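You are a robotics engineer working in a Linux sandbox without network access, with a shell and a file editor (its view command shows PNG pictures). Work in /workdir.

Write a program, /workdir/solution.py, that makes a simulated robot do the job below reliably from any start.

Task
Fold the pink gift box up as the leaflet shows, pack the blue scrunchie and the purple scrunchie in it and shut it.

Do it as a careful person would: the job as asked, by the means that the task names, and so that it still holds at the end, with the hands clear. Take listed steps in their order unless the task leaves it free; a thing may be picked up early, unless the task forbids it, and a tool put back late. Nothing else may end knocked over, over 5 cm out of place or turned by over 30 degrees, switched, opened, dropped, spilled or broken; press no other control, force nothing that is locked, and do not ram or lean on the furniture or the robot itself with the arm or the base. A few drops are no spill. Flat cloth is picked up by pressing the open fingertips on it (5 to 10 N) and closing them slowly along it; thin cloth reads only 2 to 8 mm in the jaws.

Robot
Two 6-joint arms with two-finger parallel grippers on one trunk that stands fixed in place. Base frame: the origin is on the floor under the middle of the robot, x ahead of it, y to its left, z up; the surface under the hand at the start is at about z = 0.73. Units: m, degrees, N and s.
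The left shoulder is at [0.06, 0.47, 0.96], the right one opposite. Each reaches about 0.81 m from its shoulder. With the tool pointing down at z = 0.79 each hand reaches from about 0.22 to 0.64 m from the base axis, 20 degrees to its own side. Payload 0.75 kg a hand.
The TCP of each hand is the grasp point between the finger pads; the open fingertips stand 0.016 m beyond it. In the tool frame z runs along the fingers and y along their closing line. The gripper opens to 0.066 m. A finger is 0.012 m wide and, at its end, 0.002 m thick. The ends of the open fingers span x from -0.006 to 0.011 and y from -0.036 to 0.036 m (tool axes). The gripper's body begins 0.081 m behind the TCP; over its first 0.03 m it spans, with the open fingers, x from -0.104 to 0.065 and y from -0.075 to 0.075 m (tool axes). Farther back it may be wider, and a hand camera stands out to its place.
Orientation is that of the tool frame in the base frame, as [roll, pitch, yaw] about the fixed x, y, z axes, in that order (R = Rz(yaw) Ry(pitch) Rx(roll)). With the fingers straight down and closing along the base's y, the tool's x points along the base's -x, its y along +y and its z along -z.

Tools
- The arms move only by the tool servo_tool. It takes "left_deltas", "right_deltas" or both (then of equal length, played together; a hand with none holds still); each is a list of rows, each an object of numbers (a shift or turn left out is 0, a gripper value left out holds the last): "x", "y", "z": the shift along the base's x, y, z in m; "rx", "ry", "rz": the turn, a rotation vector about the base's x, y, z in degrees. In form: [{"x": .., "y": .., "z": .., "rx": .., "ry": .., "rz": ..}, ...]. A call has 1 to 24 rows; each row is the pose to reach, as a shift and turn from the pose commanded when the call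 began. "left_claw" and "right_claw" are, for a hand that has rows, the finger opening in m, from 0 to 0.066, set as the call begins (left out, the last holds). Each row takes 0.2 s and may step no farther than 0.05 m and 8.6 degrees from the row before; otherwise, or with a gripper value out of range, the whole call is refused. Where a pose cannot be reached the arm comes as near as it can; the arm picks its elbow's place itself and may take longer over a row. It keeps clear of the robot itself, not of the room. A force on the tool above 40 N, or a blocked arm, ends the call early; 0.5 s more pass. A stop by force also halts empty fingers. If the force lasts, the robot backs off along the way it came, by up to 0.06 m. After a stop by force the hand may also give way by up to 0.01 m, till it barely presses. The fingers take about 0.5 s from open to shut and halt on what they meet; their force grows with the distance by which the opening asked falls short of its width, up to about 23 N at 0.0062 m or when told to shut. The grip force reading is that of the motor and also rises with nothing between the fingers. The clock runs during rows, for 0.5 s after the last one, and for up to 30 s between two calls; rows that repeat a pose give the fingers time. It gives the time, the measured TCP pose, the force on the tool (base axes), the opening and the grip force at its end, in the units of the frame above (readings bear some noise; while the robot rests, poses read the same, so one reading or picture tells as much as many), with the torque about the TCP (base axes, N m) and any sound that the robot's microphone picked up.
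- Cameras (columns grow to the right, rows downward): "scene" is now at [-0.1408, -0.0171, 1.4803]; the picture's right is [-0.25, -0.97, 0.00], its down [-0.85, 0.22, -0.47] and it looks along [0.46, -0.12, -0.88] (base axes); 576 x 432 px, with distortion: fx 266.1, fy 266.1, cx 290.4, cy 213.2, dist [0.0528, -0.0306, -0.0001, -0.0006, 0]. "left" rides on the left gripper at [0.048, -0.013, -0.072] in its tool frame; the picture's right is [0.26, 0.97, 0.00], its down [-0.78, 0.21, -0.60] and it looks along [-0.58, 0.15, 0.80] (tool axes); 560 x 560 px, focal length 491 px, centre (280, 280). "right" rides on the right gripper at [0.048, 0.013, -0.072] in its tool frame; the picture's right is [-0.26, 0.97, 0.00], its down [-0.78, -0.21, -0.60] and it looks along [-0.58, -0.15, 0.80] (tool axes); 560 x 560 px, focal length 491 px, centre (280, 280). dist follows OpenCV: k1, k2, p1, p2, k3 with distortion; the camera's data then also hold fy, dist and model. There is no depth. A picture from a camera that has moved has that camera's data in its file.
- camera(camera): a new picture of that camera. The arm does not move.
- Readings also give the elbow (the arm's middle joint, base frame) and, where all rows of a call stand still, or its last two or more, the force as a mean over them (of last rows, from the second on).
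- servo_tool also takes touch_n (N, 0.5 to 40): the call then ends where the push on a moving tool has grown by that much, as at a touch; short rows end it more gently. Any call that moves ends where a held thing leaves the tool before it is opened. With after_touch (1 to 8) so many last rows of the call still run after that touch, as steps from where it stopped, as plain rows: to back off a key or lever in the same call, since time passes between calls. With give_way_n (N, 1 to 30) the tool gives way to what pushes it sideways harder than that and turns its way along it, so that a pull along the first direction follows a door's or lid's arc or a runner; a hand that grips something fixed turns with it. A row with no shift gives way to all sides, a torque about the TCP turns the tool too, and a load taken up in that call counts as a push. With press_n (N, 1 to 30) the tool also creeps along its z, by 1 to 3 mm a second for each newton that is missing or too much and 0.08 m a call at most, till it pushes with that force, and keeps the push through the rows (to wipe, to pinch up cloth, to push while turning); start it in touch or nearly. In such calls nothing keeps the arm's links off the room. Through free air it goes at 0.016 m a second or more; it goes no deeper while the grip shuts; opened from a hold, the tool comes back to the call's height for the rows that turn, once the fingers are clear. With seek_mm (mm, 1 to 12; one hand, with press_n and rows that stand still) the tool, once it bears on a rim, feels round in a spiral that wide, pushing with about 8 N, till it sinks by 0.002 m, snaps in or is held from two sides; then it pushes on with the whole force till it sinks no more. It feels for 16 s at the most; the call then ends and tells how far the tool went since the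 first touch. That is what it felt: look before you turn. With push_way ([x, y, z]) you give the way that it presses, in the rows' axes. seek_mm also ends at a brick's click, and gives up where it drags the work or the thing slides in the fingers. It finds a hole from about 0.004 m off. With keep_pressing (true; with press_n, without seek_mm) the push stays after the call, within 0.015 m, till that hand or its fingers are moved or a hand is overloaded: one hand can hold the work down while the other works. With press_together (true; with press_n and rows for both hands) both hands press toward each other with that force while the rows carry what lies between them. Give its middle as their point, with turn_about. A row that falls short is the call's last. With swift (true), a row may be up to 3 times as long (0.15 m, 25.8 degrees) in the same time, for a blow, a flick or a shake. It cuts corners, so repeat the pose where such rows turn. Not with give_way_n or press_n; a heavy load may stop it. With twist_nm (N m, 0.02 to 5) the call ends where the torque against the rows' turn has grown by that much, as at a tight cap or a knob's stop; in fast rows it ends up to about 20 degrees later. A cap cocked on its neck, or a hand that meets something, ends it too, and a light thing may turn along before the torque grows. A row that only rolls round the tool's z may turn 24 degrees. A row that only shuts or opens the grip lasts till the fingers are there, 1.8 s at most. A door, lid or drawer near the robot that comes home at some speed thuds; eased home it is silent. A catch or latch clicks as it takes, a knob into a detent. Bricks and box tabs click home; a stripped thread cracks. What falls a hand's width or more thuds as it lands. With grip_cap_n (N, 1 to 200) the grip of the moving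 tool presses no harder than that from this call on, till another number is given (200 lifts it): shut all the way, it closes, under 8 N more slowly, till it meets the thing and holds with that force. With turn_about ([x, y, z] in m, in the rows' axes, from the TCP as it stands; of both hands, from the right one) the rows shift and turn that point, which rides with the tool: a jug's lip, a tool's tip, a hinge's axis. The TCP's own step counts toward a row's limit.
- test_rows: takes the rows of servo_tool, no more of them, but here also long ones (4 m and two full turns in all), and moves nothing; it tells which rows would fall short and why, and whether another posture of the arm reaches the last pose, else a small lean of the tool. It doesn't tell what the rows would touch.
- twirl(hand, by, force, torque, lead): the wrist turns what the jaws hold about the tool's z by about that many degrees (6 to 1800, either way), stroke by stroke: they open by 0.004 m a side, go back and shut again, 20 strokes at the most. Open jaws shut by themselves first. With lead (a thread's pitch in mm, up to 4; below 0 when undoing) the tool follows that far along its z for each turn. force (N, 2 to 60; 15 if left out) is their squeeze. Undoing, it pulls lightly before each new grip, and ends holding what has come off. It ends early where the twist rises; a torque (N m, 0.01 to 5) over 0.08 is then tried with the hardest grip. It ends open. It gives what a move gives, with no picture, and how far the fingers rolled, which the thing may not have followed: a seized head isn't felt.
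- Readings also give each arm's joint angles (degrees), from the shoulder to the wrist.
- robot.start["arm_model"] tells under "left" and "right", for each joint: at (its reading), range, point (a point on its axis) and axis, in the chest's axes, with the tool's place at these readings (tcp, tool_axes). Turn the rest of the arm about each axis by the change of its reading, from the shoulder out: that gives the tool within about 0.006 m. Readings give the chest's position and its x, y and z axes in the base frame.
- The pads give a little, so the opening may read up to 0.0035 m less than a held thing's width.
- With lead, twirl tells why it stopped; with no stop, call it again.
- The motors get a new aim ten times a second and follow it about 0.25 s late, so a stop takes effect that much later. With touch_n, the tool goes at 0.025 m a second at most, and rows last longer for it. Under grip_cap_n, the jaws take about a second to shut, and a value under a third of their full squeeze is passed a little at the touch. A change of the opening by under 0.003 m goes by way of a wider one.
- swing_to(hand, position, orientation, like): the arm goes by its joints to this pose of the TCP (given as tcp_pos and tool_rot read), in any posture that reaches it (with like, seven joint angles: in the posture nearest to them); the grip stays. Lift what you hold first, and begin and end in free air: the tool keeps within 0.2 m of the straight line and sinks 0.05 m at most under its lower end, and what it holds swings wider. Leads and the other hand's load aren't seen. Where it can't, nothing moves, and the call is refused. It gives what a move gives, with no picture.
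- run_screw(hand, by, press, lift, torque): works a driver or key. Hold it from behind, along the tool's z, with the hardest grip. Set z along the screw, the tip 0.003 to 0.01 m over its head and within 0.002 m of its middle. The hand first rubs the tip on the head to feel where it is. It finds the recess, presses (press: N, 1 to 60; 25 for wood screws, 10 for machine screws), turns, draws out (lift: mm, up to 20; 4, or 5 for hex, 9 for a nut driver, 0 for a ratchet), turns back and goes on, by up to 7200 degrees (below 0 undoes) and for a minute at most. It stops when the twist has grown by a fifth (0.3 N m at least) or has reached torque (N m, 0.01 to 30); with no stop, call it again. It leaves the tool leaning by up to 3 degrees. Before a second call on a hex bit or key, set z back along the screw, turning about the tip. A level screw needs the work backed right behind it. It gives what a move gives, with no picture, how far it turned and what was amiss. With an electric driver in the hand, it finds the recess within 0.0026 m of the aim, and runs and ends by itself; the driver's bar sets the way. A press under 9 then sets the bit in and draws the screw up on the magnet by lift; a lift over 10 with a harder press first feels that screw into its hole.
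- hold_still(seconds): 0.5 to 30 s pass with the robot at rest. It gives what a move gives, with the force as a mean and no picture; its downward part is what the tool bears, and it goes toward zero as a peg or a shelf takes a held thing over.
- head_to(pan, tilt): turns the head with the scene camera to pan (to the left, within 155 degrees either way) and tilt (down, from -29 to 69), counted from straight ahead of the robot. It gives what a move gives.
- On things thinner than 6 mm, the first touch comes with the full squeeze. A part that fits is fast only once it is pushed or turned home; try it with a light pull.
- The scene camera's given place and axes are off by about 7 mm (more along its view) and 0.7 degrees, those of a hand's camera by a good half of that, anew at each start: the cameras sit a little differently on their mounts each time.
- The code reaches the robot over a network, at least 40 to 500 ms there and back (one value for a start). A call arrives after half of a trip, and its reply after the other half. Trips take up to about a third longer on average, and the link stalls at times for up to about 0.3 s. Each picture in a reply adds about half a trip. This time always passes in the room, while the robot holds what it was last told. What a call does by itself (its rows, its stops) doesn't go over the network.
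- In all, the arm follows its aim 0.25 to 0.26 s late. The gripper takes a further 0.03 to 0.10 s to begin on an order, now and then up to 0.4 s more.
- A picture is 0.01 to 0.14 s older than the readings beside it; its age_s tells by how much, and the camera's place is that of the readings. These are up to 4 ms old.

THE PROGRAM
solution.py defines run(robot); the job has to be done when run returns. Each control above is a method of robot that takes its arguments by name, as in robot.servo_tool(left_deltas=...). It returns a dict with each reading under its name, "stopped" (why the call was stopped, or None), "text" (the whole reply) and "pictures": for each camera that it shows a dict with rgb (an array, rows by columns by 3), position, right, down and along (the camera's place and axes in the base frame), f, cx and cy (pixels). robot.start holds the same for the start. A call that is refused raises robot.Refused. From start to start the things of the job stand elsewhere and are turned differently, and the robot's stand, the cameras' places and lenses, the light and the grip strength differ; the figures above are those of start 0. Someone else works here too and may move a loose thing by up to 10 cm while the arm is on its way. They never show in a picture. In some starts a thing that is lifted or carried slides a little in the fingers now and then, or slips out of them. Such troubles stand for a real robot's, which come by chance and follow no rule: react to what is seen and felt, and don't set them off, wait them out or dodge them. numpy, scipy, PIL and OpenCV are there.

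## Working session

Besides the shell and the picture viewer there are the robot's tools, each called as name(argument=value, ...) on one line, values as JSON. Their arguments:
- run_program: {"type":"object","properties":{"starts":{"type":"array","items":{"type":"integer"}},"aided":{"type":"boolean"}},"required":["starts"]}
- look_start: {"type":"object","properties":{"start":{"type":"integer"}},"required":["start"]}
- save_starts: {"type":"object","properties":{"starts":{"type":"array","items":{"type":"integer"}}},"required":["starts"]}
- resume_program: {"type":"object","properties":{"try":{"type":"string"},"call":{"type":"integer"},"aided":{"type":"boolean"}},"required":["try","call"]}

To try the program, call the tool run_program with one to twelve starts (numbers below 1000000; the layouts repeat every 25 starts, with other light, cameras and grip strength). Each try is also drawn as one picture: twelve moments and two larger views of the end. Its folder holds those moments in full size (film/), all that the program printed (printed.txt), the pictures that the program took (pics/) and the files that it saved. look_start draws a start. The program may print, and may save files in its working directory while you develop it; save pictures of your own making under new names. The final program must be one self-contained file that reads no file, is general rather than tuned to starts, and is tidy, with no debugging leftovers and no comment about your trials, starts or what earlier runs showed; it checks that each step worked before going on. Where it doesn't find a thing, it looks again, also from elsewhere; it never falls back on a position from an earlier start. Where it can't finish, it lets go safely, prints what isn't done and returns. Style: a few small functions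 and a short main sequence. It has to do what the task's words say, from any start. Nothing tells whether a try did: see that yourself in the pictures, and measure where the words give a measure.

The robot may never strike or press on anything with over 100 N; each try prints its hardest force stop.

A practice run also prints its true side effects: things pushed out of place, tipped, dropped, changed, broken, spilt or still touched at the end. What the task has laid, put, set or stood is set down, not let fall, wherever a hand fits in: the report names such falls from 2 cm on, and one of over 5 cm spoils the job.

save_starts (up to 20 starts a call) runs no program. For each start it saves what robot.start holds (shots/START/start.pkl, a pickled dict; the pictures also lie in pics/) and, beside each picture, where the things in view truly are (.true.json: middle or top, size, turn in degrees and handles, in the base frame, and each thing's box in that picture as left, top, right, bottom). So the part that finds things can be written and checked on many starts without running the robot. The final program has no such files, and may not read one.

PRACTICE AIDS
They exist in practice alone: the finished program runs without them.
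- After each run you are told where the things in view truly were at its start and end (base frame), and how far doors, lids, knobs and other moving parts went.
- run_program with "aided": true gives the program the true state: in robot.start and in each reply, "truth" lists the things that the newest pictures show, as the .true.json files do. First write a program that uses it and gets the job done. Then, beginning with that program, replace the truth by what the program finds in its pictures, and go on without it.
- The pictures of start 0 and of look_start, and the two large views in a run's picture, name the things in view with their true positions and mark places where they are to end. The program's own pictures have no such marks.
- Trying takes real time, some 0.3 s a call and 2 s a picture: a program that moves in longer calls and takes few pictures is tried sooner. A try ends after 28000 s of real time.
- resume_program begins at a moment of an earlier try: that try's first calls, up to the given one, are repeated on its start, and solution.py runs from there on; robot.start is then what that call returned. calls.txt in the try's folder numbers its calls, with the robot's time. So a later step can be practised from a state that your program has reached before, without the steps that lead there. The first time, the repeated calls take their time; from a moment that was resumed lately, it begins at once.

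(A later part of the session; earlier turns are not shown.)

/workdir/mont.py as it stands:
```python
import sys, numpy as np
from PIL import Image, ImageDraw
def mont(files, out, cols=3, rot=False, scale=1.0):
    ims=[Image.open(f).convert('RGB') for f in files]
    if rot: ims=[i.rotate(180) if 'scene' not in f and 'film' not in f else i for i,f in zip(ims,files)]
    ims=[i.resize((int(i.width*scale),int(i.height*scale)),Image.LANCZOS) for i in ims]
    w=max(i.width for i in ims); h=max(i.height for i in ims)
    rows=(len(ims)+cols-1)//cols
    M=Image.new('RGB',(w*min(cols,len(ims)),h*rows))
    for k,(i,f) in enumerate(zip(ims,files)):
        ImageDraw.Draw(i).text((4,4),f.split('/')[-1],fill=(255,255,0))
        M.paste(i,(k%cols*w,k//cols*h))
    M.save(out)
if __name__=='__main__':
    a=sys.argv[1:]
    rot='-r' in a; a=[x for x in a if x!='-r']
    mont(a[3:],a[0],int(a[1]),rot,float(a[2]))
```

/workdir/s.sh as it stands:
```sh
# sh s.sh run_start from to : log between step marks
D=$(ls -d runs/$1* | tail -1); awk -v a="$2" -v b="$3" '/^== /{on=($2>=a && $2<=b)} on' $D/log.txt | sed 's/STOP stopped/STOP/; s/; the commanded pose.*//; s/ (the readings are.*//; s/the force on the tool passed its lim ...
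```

View /workdir/tmp/m.png

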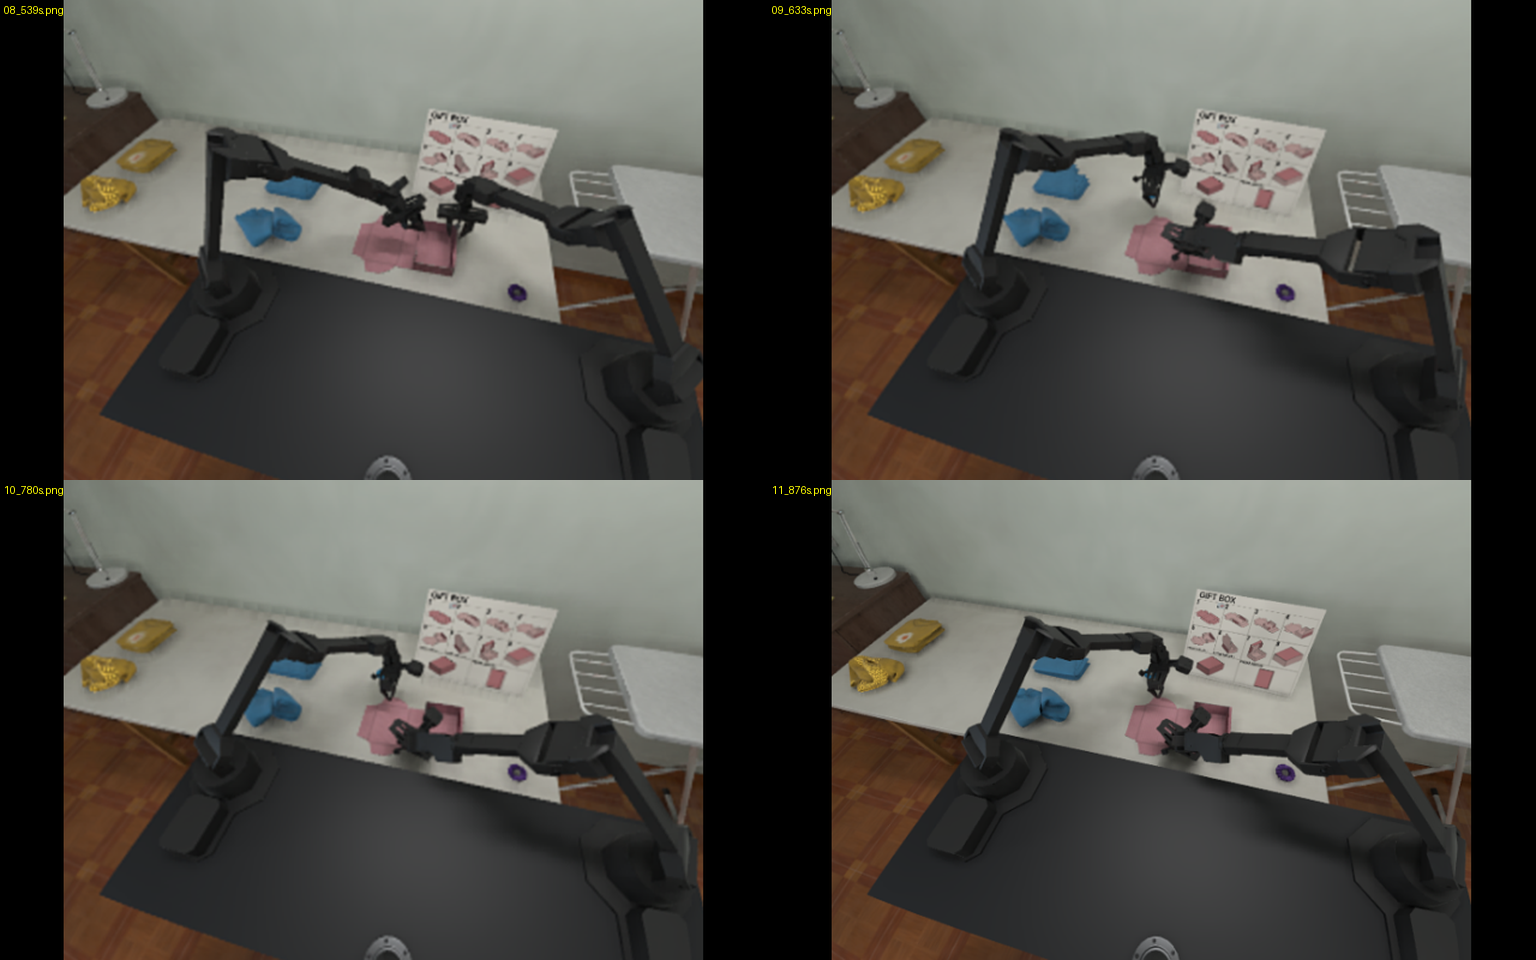

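```bash
cd /workdir; sh s.sh 051_start1 5 6 | tail -42; echo; sh s.sh 051_start19 6 6 | tail -22; grep -c refused runs/051*/log.txt; sed -n 286,300p runs/051_start1/calls.txt
```

```text
== 5 the inner wall call 213
217 look r [64 0 2] j[1 -2 0] [380 -41 -1] err[2 1 0] inner:0/0 
221 pin l[0 1 -1] w0.0 F14 
223 look r [65 1 0] j[-0 0 0] [380 -41 -1] err[1 1 0] 
  felt 0.5 bias 3.2
  felt 0.4 bias 2.7
232  shut r[1 -2 -0] w58.9 F11 
236  crimp 33 r[0 -5 -2] w55.0 F18 inner=18 top=24
241 look r [65 0 0] j[0 -0 -0] [379 -40 -1] err[0 2 0] inner:9/2 inner=2 top=6
247 pin l[-1 -1 -1] w0.0 F12 
250  shoved r[5 2 12] w0.0 F24 inner=44 top=102
257 pin l[0 1 -0] w0.0 F12 inner=22 top=51
260 look r [50 3 2] j[-4 -1 0] [378 -39 2] err[1 1 -0] top:5/51 inner:70/22 
== 6 the front wall call 260
262 look r [68 4 0] j[-0 -0 0] [378 -38 2] err[1 2 -0] front:1/0 top:6/51 inner:68/22 
270 look r [64 2 0] j[1 -0 0] [377 -38 2] err[0 1 -0] front:17/16 top:6/51 inner:69/22 front=16
275  raised r[2 0 4] w66.0 F6 front=91
276  down r[2 0 0] w58.2 F4 fs=86
277  down r[-0 0 -1] w52.5 F5 
278  down r[0 0 1] w47.9 F6 inner=27 top=66
279 STOP in row 3 (left): left
283  down r[2 2 4] w40.4 F6 fbe=97 nfe=90 front=86 inner=33 top=81 ffe=91
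284  down r[1 3 3] w30.7 F6 fs=89 inner=43 top=93
285  down r[1 2 2] w24.1 F6 ns=90 front=89 inner=58 top=96
286  down r[1 5 6] w19.1 F9 inner=63
287  down r[1 8 8] w18.7 F10 
288  pushed r[1 8 10] w18.6 F22 
297  ridge r[3 4 5] w8.9 F-5 l[-2 -0 -1] w0.0 F18 fbe=92 inner=107 top=74
298  ridge r[3 4 5] w8.9 F-7 l[-2 -0 -1] w0.0 F26 
299  ridge r[3 4 5] w8.9 F-7 l[-2 -0 -1] w0.0 F30 
300 STOP in row 1 (right): force at 40 N
swing refused left
302  released r[1 1 1] w29.8 F-5 l[-3 3 -5] w0.0 F20 inner=103 top=76
308 look r [31 0 24] j[-3 -18 -2] [379 -23 2] err[-2 -4 1] front:90/90 inner:97/102 

== 6 the front wall call 260
262 look r [68 4 0] j[-0 -0 0] [378 -38 2] err[1 2 -0] front:1/0 top:6/51 inner:68/22 
270 look r [64 2 0] j[1 -0 0] [377 -38 2] err[0 1 -0] front:17/16 top:6/51 inner:69/22 front=16
275  raised r[2 0 4] w66.0 F6 front=91
276  down r[2 0 0] w58.2 F4 fs=86
277  down r[-0 0 -1] w52.5 F5 
278  down r[0 0 1] w47.9 F6 inner=27 top=66
279 STOP in row 3 (left): left
283  down r[2 2 4] w40.4 F6 fbe=97 nfe=90 front=86 inner=33 top=81 ffe=91
284  down r[1 3 3] w30.7 F6 fs=89 inner=43 top=93
285  down r[1 2 2] w24.1 F6 ns=90 front=89 inner=58 top=96
286  down r[1 5 6] w19.1 F9 inner=63
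287  down r[1 8 8] w18.7 F10 
288  pushed r[1 8 10] w18.6 F22 
297  ridge r[3 4 5] w8.9 F-5 l[-2 -0 -1] w0.0 F18 fbe=92 inner=107 top=74
298  ridge r[3 4 5] w8.9 F-7 l[-2 -0 -1] w0.0 F26 
299  ridge r[3 4 5] w8.9 F-7 l[-2 -0 -1] w0.0 F30 
300 STOP in row 1 (right): force at 40 N
swing refused left
302  released r[1 1 1] w29.8 F-5 l[-3 3 -5] w0.0 F20 inner=103 top=76
308 look r [31 0 24] j[-3 -18 -2] [379 -23 2] err[-2 -4 1] front:90/90 inner:97/102 
runs/051_start1/log.txt:0
runs/051_start14/log.txt:0
runs/051_start16/log.txt:0
runs/051_start19/log.txt:1
runs/051_start4/log.txt:0
runs/051_start5/log.txt:0
286 494.0 s servo_tool
287 495.8 s servo_tool
288 497.0 s servo_tool
289 498.4 s swing_to
290 500.0 s servo_tool
291 500.8 s swing_to
292 501.9 s servo_tool
293 503.3 s servo_tool
294 504.3 s swing_to
295 505.3 s servo_tool
296 506.1 s swing_to
297 507.5 s servo_tool
298 508.8 s servo_tool
299 509.8 s servo_tool
300 511.1 s servo_tool
```

```bash
cd /workdir; sed -i 's/runs\/\$1\*/runs\/*$1/' s.sh; sh s.sh 051_start1 5 6 | tail -36; echo; sh s.sh 051_start4 5 6 | grep -v "felt\|pin"; echo; sh s.sh 051_start16 5 6 | grep -v "felt\|pin"; echo; sh s.sh 051_start14 5 6 | grep -v "felt\|pin"
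```

```text
223 look r [152 13 0] j[-7 -1 0] [386 -37 1] err[3 -2 1] 
225 look r [56 0 3] j[3 -1 2] [384 -36 1] err[1 -1 1] inner:0/-0 
229 pin l[-0 -1 0] w0.0 F13 
231 look r [56 0 0] j[2 -0 -1] [383 -36 0] err[0 0 0] 
  felt 0.1 bias 2.3
  felt -0.2 bias 2.2
240  shut r[-2 -1 -0] w60.4 F13 
244  crimp 33 r[-1 -3 -2] w56.6 F18 inner=19 top=24
249 look r [57 0 0] j[0 -1 -0] [383 -35 0] err[-0 -0 -1] inner:10/3 inner=3 top=6
255 pin l[-2 -2 1] w0.0 F10 
258  shoved r[5 2 13] w0.0 F24 inner=48 top=97
265 pin l[1 1 1] w0.0 F14 inner=24 top=48
268 look r [55 0 5] j[-5 -5 -1] [382 -30 3] err[-1 2 -0] top:5/48 inner:65/24 
== 6 the front wall call 268
270 look r [73 2 0] j[-1 2 1] [382 -31 3] err[-1 1 -0] front:0/0 top:6/48 inner:66/24 
278 look r [67 1 0] j[0 0 0] [382 -32 3] err[-1 0 -0] front:19/17 top:7/49 inner:66/24 front=17
283  raised r[2 -0 3] w65.9 F6 front=91 ffe=96
284  down r[3 0 3] w58.1 F6 nfe=100 ffe=100
285  down r[1 0 0] w52.4 F5 
286  down r[1 -0 3] w48.8 F6 inner=27 top=64
287  down r[1 -1 3] w38.8 F10 nfe=96 inner=50 ffe=96
288 STOP in row 3 (right): left
292  down r[-0 -4 -1] w28.5 F4 nfe=91 inner=62 top=83 ffe=91
293 STOP in row 3 (right): left
294 STOP (right): left
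295 STOP in row 2 (right): left
296 STOP (right): left
297  down r[1 -2 0] w21.9 F1 inner=70 top=87
298  down r[1 2 7] w17.7 F3 inner=77
299  down r[1 4 7] w17.1 F6 
300  pushed r[2 4 8] w16.7 F15 inner=80 top=85
309  ridge r[2 1 8] w8.9 F-5 l[8 2 6] w0.0 F6 inner=106 top=74
310  ridge r[2 1 8] w8.9 F-6 l[8 3 5] w0.0 F12 inner=103 top=77
311  ridge r[2 1 8] w8.9 F-6 l[8 3 5] w0.0 F16 
312  released r[2 1 8] w30.0 F-4 l[8 4 2] w0.0 F17 inner=97 top=82 CLICK
318 look r [32 0 4] j[-2 -7 -1] [383 -25 3] err[-5 -3 2] front:87/90 inner:97/97 

== 5 the inner wall call 216
220 look r [57 1 0] j[2 -1 0] [391 -52 1] err[2 -1 1] inner:0/0 
226 look r [65 1 0] j[-1 1 -0] [391 -52 1] err[2 -0 1] 
235  shut r[0 -1 0] w60.2 F10 
239  crimp 33 r[0 -3 -0] w56.8 F17 inner=15 top=26
244 look r [58 0 0] j[-0 -1 0] [391 -52 1] err[1 0 0] inner:8/-0 inner=-0 top=7
253  shoved r[5 2 8] w0.0 F15 inner=14 top=133
263 look r [47 5 3] j[-5 -3 -0] [391 -49 4] err[1 -1 1] top:5/67 inner:73/8 
== 6 the front wall call 263
265 look r [62 12 0] j[-1 0 0] [391 -48 4] err[1 -0 1] front:1/0 top:6/67 inner:72/8 
273 look r [58 20 0] j[2 -1 1] [390 -47 3] err[0 1 0] front:27/16 top:6/68 inner:72/8 front=16
278  raised r[1 0 3] w66.0 F5 front=91 nfe=92
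279  down r[2 1 4] w58.1 F5 
280  down r[-1 1 -0] w52.4 F5 
281  down r[1 0 3] w47.9 F6 inner=16 top=74 ffe=95
282  down r[2 -0 6] w39.4 F11 inner=32
283 STOP in row 4 (right): left
287  down r[2 -0 2] w31.6 F4 inner=42 top=95 front=88 ffe=90 nfe=90 fs=90 fbe=97
288 STOP in row 3 (right): left
290 STOP in row 2 (right): left
292  down r[1 -1 -1] w23.8 F2 inner=58 top=97 fbe=94
293  down r[2 2 4] w20.1 F5 inner=64
294  down r[1 5 5] w20.1 F7 
295  pushed r[1 5 7] w20.1 F20 
304  ridge r[2 3 5] w8.8 F-3 l[7 5 2] w0.0 F8 inner=105 top=76
305  ridge r[2 3 5] w8.8 F-4 l[7 5 2] w0.0 F14 
306  ridge r[2 3 5] w8.8 F-3 l[7 6 2] w0.0 F16 inner=100 top=80 CLICK
307 STOP in row 1 (left): force at 40 N
310  released r[1 1 1] w29.9 F-4 l[6 4 -1] w0.0 F32 inner=87 top=92
316 look r [39 0 6] j[0 -9 -1] [390 -40 3] err[-3 -3 2] front:88/89 top:83/93 inner:97/86 

== 5 the inner wall call 197
201 look r [65 0 2] j[1 -3 0] [391 -47 1] err[7 1 1] inner:0/-0 
207 look r [65 1 0] j[-0 0 0] [390 -47 1] err[6 1 1] 
216  shut r[1 -2 -0] w57.6 F11 
220  crimp 33 r[1 -5 -1] w55.0 F17 inner=22 top=20
225 look r [66 0 0] j[-2 -0 -0] [390 -46 1] err[5 1 0] inner:10/6 inner=6 top=5
234  shoved r[4 -0 4] w0.0 F8 inner=147 top=17
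244 look r [57 0 0] j[-2 -1 -0] [389 -45 2] err[5 1 0] inner:78/75 
== 6 the front wall call 244
246 look r [68 1 0] j[0 0 0] [389 -45 2] err[5 1 0] front:0/0 inner:78/75 
254 look r [84 0 0] j[-0 -1 1] [389 -44 2] err[5 2 0] front:15/15 inner:78/72 inner=72 front=15
259  raised r[1 -0 4] w65.9 F8 front=91 nfe=93
260  down r[2 0 1] w58.1 F4 
261  down r[-0 0 -2] w52.3 F4 
262  down r[1 -6 -4] w49.9 F4 inner=105 front=70
263  down r[1 -2 3] w47.7 F7 inner=112 top=3 ffe=101 front=75 nfe=100
264  down r[2 1 6] w44.9 F11 inner=116 top=-0
265  down r[2 6 8] w44.3 F13 ffe=105 front=79 fs=91 ns=91 fbe=97
266  down r[2 8 10] w43.6 F13 
267  down r[2 11 12] w43.7 F11 
268  pushed r[2 11 14] w43.7 F22 
277  ridge r[1 5 5] w43.6 F0 l[-2 -1 2] w0.0 F18 top=3 ffe=99 fbe=93 nfe=93
278  ridge r[1 5 5] w43.6 F-0 l[-2 -0 2] w0.0 F20 
279  ridge r[0 5 5] w43.6 F0 l[-2 0 2] w0.0 F30 
280  released r[0 5 4] w43.6 F-1 l[-2 0 2] w0.0 F30 
286 look r [45 11 2] j[-17 19 -1] [403 -61 5] err[17 -32 1] front:88/50 top:83/5 inner:97/76 inner=76 ffe=88 front=50 fs=87 ns=88 
288 look r [23 3 4] j[-1 -4 -1] [404 -58 5] err[18 -29 1] front:86/50 top:83/5 inner:97/76 

== 5 the inner wall call 204
208 look r [64 1 1] j[-0 -2 0] [391 -37 5] err[2 0 -0] inner:0/0 
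214 look r [65 1 0] j[-1 1 0] [392 -36 5] err[3 2 -0] 
223  shut r[-1 -1 -0] w59.0 F11 
227  crimp 33 r[-1 -5 -2] w54.0 F16 top=19 inner=23
232 look r [66 0 0] j[-2 -1 -0] [392 -35 5] err[2 2 0] inner:10/6 top=4 inner=6
241  shoved r[4 -0 4] w0.0 F8 top=15 inner=151
253 look r [184 3 3] j[-5 4 0] [395 -36 8] err[5 1 1] 
drag right -1 9
261 look r [185 3 0] j[0 2 -0] [380 -42 -0] err[3 -0 -0] 
263 look r [56 0 0] j[1 -1 1] [380 -41 -0] err[3 1 -0] inner:79/77 
== 6 the front wall call 263
265 look r [68 1 0] j[0 -0 -0] [379 -41 -0] err[2 1 -0] front:0/0 inner:79/77 
271 look r [68 1 0] j[0 0 -0] [379 -41 -0] err[2 2 -0] 
279 look r [53 1 0] j[-1 -1 0] [379 -39 0] err[1 3 0] front:17/16 inner:77/72 front=16 inner=72
284  raised r[1 2 4] w66.0 F5 front=90
285  down r[-1 1 -0] w58.3 F2 
286  down r[-1 1 1] w52.6 F4 
287  down r[1 1 1] w47.8 F4 inner=91
288  down r[-0 -1 1] w39.6 F4 front=86 top=10 inner=113 ffe=90
289  down r[-0 1 1] w31.7 F5 nfe=90 inner=127
290  down r[-0 1 2] w24.7 F7 front=90 top=18 inner=132
291  down r[0 2 4] w19.0 F9 top=30
292  down r[0 2 4] w13.4 F10 top=44 inner=126
293  pushed r[1 -0 3] w8.4 F18 top=58 inner=121
302  ridge r[2 2 5] w8.9 F-6 l[-1 -3 5] w0.0 F20 top=61 inner=118
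303  ridge r[2 3 5] w9.1 F-5 l[-1 -1 4] w0.0 F21 top=74 inner=107
304  ridge r[2 3 5] w9.1 F-7 l[-1 -0 3] w0.0 F29 top=80 inner=101 CLICK
305 STOP in row 1 (right): force at 40 N
308  released r[0 1 1] w30.0 F-6 l[-1 1 1] w0.0 F27 top=83 inner=98
314 look r [49 1 1] j[-3 -3 -1] [380 -37 1] err[-0 0 0] front:89/90 inner:97/98 
```

```bash
cd /workdir; sed -i 's/runs\/\*\$1/runs\/$1/' s.sh; sh s.sh 051_start5 1 4 | grep -v "felt\|pin "; echo; sh s.sh 051_start14 9 12 | grep -v "felt\|scene"; echo; sh s.sh 051_start4 12 12
```

```text
== 1 the first side call 26
28 look r [153 0 0] j[-1 2 2] [463 -7 9] err[1 4 -0] ns:-0/-0 
34 look r [129 0 0] j[-0 0 -0] [464 -8 9] err[2 2 -0] 
43  shut r[-2 -1 0] w55.4 F13 
47  crimp 33 r[-5 0 -0] w52.4 F23 ns=41
52 look r [125 0 0] j[-0 0 -0] [464 -9 9] err[1 1 -0] ns:17/16 ns=16
58  swept r[1 -1 -0] w59.8 F23 nbe=-77 nfe=-73 ns=161
62 look r [121 1 0] j[-2 -0 -0] [465 -7 9] err[1 2 0] ns:86/86 nbe=-38 nfe=-36 ns=86
== 2 the second side call 63
66 look r [164 2 0] j[-0 -1 -0] [465 -6 10] err[1 3 1] 
drag right -1 9
69  pinch r[-0 0 -0] w2.0 F3 ns=90
74 look r [105 2 0] j[-2 1 0] [382 -40 -0] err[1 2 -0] ns=86
76 look r [123 0 0] j[0 -1 -1] [382 -40 -0] err[1 2 -0] fs:0/0 
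82 look r [123 1 0] j[0 -0 0] [382 -39 -0] err[1 3 -0] 
91  shut r[2 -0 0] w60.2 F6 
95  crimp 33 r[3 -4 -2] w54.1 F9 fs=42
100 look r [118 0 0] j[3 2 1] [380 -39 -1] err[1 3 -0] fs:18/18 fs=18
106  swept r[1 -2 -1] w58.1 F28 fbe=-79 fs=161 ffe=-77
110 look r [123 2 3] j[6 4 -1] [376 -39 -4] err[1 4 -1] fs:85/86 fbe=-38 fs=86 ffe=-38
== 3 the front ears call 111
115 look r [98 0 0] j[-2 2 0] [377 -40 -3] err[2 3 -0] ffe:-39/-38 
118  pinch l[0 -1 -1] w2.0 F-2 fbe=-10 fs=89
122  ear r[3 -2 1] w0.0 F0 l[1 0 1] w2.0 F-6 ffe=172
128 look r [70 1 0] j[-0 2 0] [376 -41 -2] err[1 5 1] ffe:90/94 fbe=-22 ffe=94
132 look r [69 1 0] j[0 0 -0] [376 -42 -2] err[1 4 1] nfe:-37/-36 
135  pinch l[1 -0 1] w2.0 F5 nbe=-9 ns=90 fs=87
138 STOP in row 9 (right): force at 40 N
142  ear r[-4 0 2] w0.0 F4 l[3 2 -1] w2.0 F-5 nfe=3 ns=109
143 STOP in row 3 (right): force at 51 N
151 look r [68 1 0] j[1 1 -0] [375 -42 -2] err[1 4 -0] nfe:90/-6 nbe=-21 nfe=-6 ns=86
== 4 the back ears call 151
155 look l [117 0 1] j[-1 2 1] [375 -43 -2] err[1 3 -0] nfe:90/-6 fbe:-23/-22 
158  pinch r[2 -2 -1] w2.0 F-1 ffe=90
162  ear l[2 -1 1] w0.0 F-2 r[3 -2 2] w2.0 F-5 fbe=172
168 look l [100 1 0] j[-2 -0 0] [376 -44 -3] err[2 1 0] nfe:90/-6 fbe:91/94 fbe=94
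172 look l [100 1 0] j[0 0 -0] [376 -44 -3] err[2 1 0] nfe:90/-6 nbe:-23/-21 
175  pinch r[1 -1 -1] w2.0 F4 ns=90
179  ear l[0 0 -2] w0.0 F-2 r[-1 2 -1] w2.0 F3 nbe=172
185 look l [97 1 0] j[1 -1 0] [375 -43 -2] err[2 0 1] nfe:90/-6 nbe:90/94 nbe=94 ns=87

== 9 the flap call 397
400 look r [164 21 0] j[3 -0 0] [398 -47 -1] err[4 1 1] fbe=93
drag right -1 9
403  pinch r[-0 -1 1] w1.9 F2 
408 look r [140 23 0] j[-2 -1 0] [382 -40 -0] err[3 1 1] 
410 look l [58 0 0] j[2 0 0] [382 -40 -0] err[3 1 1] flap:-1/0 
414 pin r[2 9 17] w0.0 F24 fbe=86 back=3
416 look l [59 0 0] j[-1 -0 -0] [383 -39 -0] err[3 2 1] fbe:94/86 
425  shut l[-3 0 -0] w54.2 F15 
429  crimp 33 l[-2 4 -1] w47.3 F19 flap=45
434 look l [59 0 0] j[-3 0 -0] [383 -39 -1] err[1 3 0] flap:18/18 fbe:94/86 flap=18 back=-0
440 pin r[-1 1 2] w0.0 F12 
443  shoved l[3 1 3] w0.0 F9 flap=138
450 look l [52 0 0] j[-2 1 0] [384 -40 -1] err[2 2 -0] flap:71/70 fbe:94/86 flap=70
== 10 the back wall call 450
453 look l [60 0 0] j[0 -0 0] [384 -40 -1] err[2 2 -0] back:-0/-0 fbe:94/86 
458 pin r[1 -1 1] w0.0 F10 
460 look l [62 1 0] j[0 -0 0] [384 -40 -1] err[2 2 -0] fbe:94/86 
468 look l [56 0 0] j[-2 1 -0] [385 -41 -1] err[4 1 -0] back:15/17 flap=65 back=17
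470  back up l[0 2 -0] w0.0 F1 r[0 -2 1] w0.0 F14 lid=10 fbe=89 back=84
474 look l [57 2 0] j[2 4 0] [386 -43 -1] err[5 -0 0] back:33/34 lid=1 back=34
== 11 the scrunchies call 475
right blue [ 436.1 -286.9]
487  grasp r[2 -1 1] w55.4 F3 
488  lifted r[0 -1 0] w55.4 F-6 
493  set down r[-1 -0 -2] w63.4 F2 
left purple [392.1 400.3]
505  grasp l[3 0 0] w55.9 F4 
506  lifted l[1 1 1] w55.9 F-6 
511  set down l[-1 -1 -1] w63.8 F2 
== 12 the lid call 514
516 look l [57 1 0] j[2 2 0] [384 -45 -0] err[8 -2 1] back:32/33 
518 look r [89 1 4] j[7 -6 -0] [378 -40 -0] err[2 3 1] 
522 pin r[1 1 3] w0.0 F17 
526  over l[1 0 6] w43.9 F7 r[1 2 3] w0.0 F15 lid=23 fbe=92 back=91
527  over l[1 -2 3] w44.4 F8 r[1 2 3] w0.0 F16 lid=47
532  tuck l[1 1 0] w43.9 F-4 r[2 1 1] w0.0 F5 flap=85 lid=58
533  tuck l[2 -0 2] w43.9 F6 r[2 -1 1] w0.0 F4 flap=88
534  tuck l[2 0 2] w44.2 F6 r[2 -1 1] w0.0 F4 flap=96 lid=61
535  tuck l[2 0 3] w44.2 F7 r[2 -1 0] w0.0 F3 lid=66
536  tuck l[3 0 4] w44.4 F10 r[2 -1 2] w0.0 F5 
541  pressed l[3 -1 0] w44.4 F4 r[1 1 5] w0.0 F16 flap=-1 lid=89
545 look r [78 14 11] j[28 29 -2] [355 -73 -10] err[-3 -8 0] lid:86/80 flap:88/22 flap=22 lid=80 back=86 nbe=90
547 look r [76 22 13] j[5 -5 -0] [351 -72 -11] err[-4 -5 0] lid:68/63 flap:88/23 lid=63 back=83
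552 END lid=50 back=50

== 12 the lid call 545
547 look l [59 0 0] j[3 2 1] [385 -51 -1] err[9 -1 0] top:83/93 inner:97/86 back:33/34 
549 look r [87 0 3] j[7 -4 1] [380 -47 -1] err[4 3 0] top:83/93 inner:97/86 
553 pin r[3 0 2] w0.0 F16 
557  over l[3 0 4] w44.2 F7 r[3 2 2] w0.0 F13 front=90 lid=25 fbe=92 back=91
558  over l[1 -1 2] w44.2 F8 r[3 2 2] w0.0 F13 lid=49
563  tuck l[0 -1 -0] w43.9 F-4 r[1 -0 1] w0.0 F5 lid=60 flap=84
564  tuck l[0 -0 0] w44.2 F6 r[2 -1 1] w0.0 F5 lid=64 flap=89
565  tuck l[1 -0 0] w43.9 F7 r[2 -1 1] w0.0 F5 flap=102
566  tuck l[1 -0 0] w43.9 F7 r[2 -2 -0] w0.0 F4 lid=71
567  tuck l[1 -1 1] w43.9 F7 r[1 -1 1] w0.0 F4 lid=76 flap=99
572  pressed l[1 -2 -0] w43.9 F4 r[-2 -3 -4] w0.0 F8 lid=93 flap=88
576 look r [123 0 0] j[-1 -0 -1] [380 -47 -1] err[3 2 0] top:83/93 inner:97/86 lid:91/92 back=88 nbe=90
581 END 
```

```bash
cd /workdir; python3 tmp/rl.py 051_start5 132 151 172; cp tmp/ov.png tmp/o1.png; python3 tmp/rl.py 051_start14 410 518 545; python3 mont.py tmp/m.png 1 1 tmp/o1.png tmp/ov.png
```

```text
132 True (69, 1, 0) [376.1 -41.6  -2.4] {'near front ear': (-37, -37, -36)}
151 True (68, 1, 0) [375.  -42.   -2.1] {'near front ear': (90, 90, -6)}
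172 True (100, 1, 0) [375.5 -44.4  -2.8] {'near front ear': (90, 90, -6), 'near back ear': (-23, -23, -21)}
410 True (58, 0, 0) [382.1 -39.7  -0.4] {'flap': (-1, -1, 0), 'near back ear': (89, 89, 94), 'far side': (86, 86, 92)}
518 True (89, 1, 4) [378.  -40.3  -0.5] {'near back ear': (89, 89, 94)}
545 True (78, 14, 11) [355.1 -73.3  -9.8] {'back': (88, 80, 86), 'lid': (88, 86, 80), 'flap': (88, 88, 22)}
```

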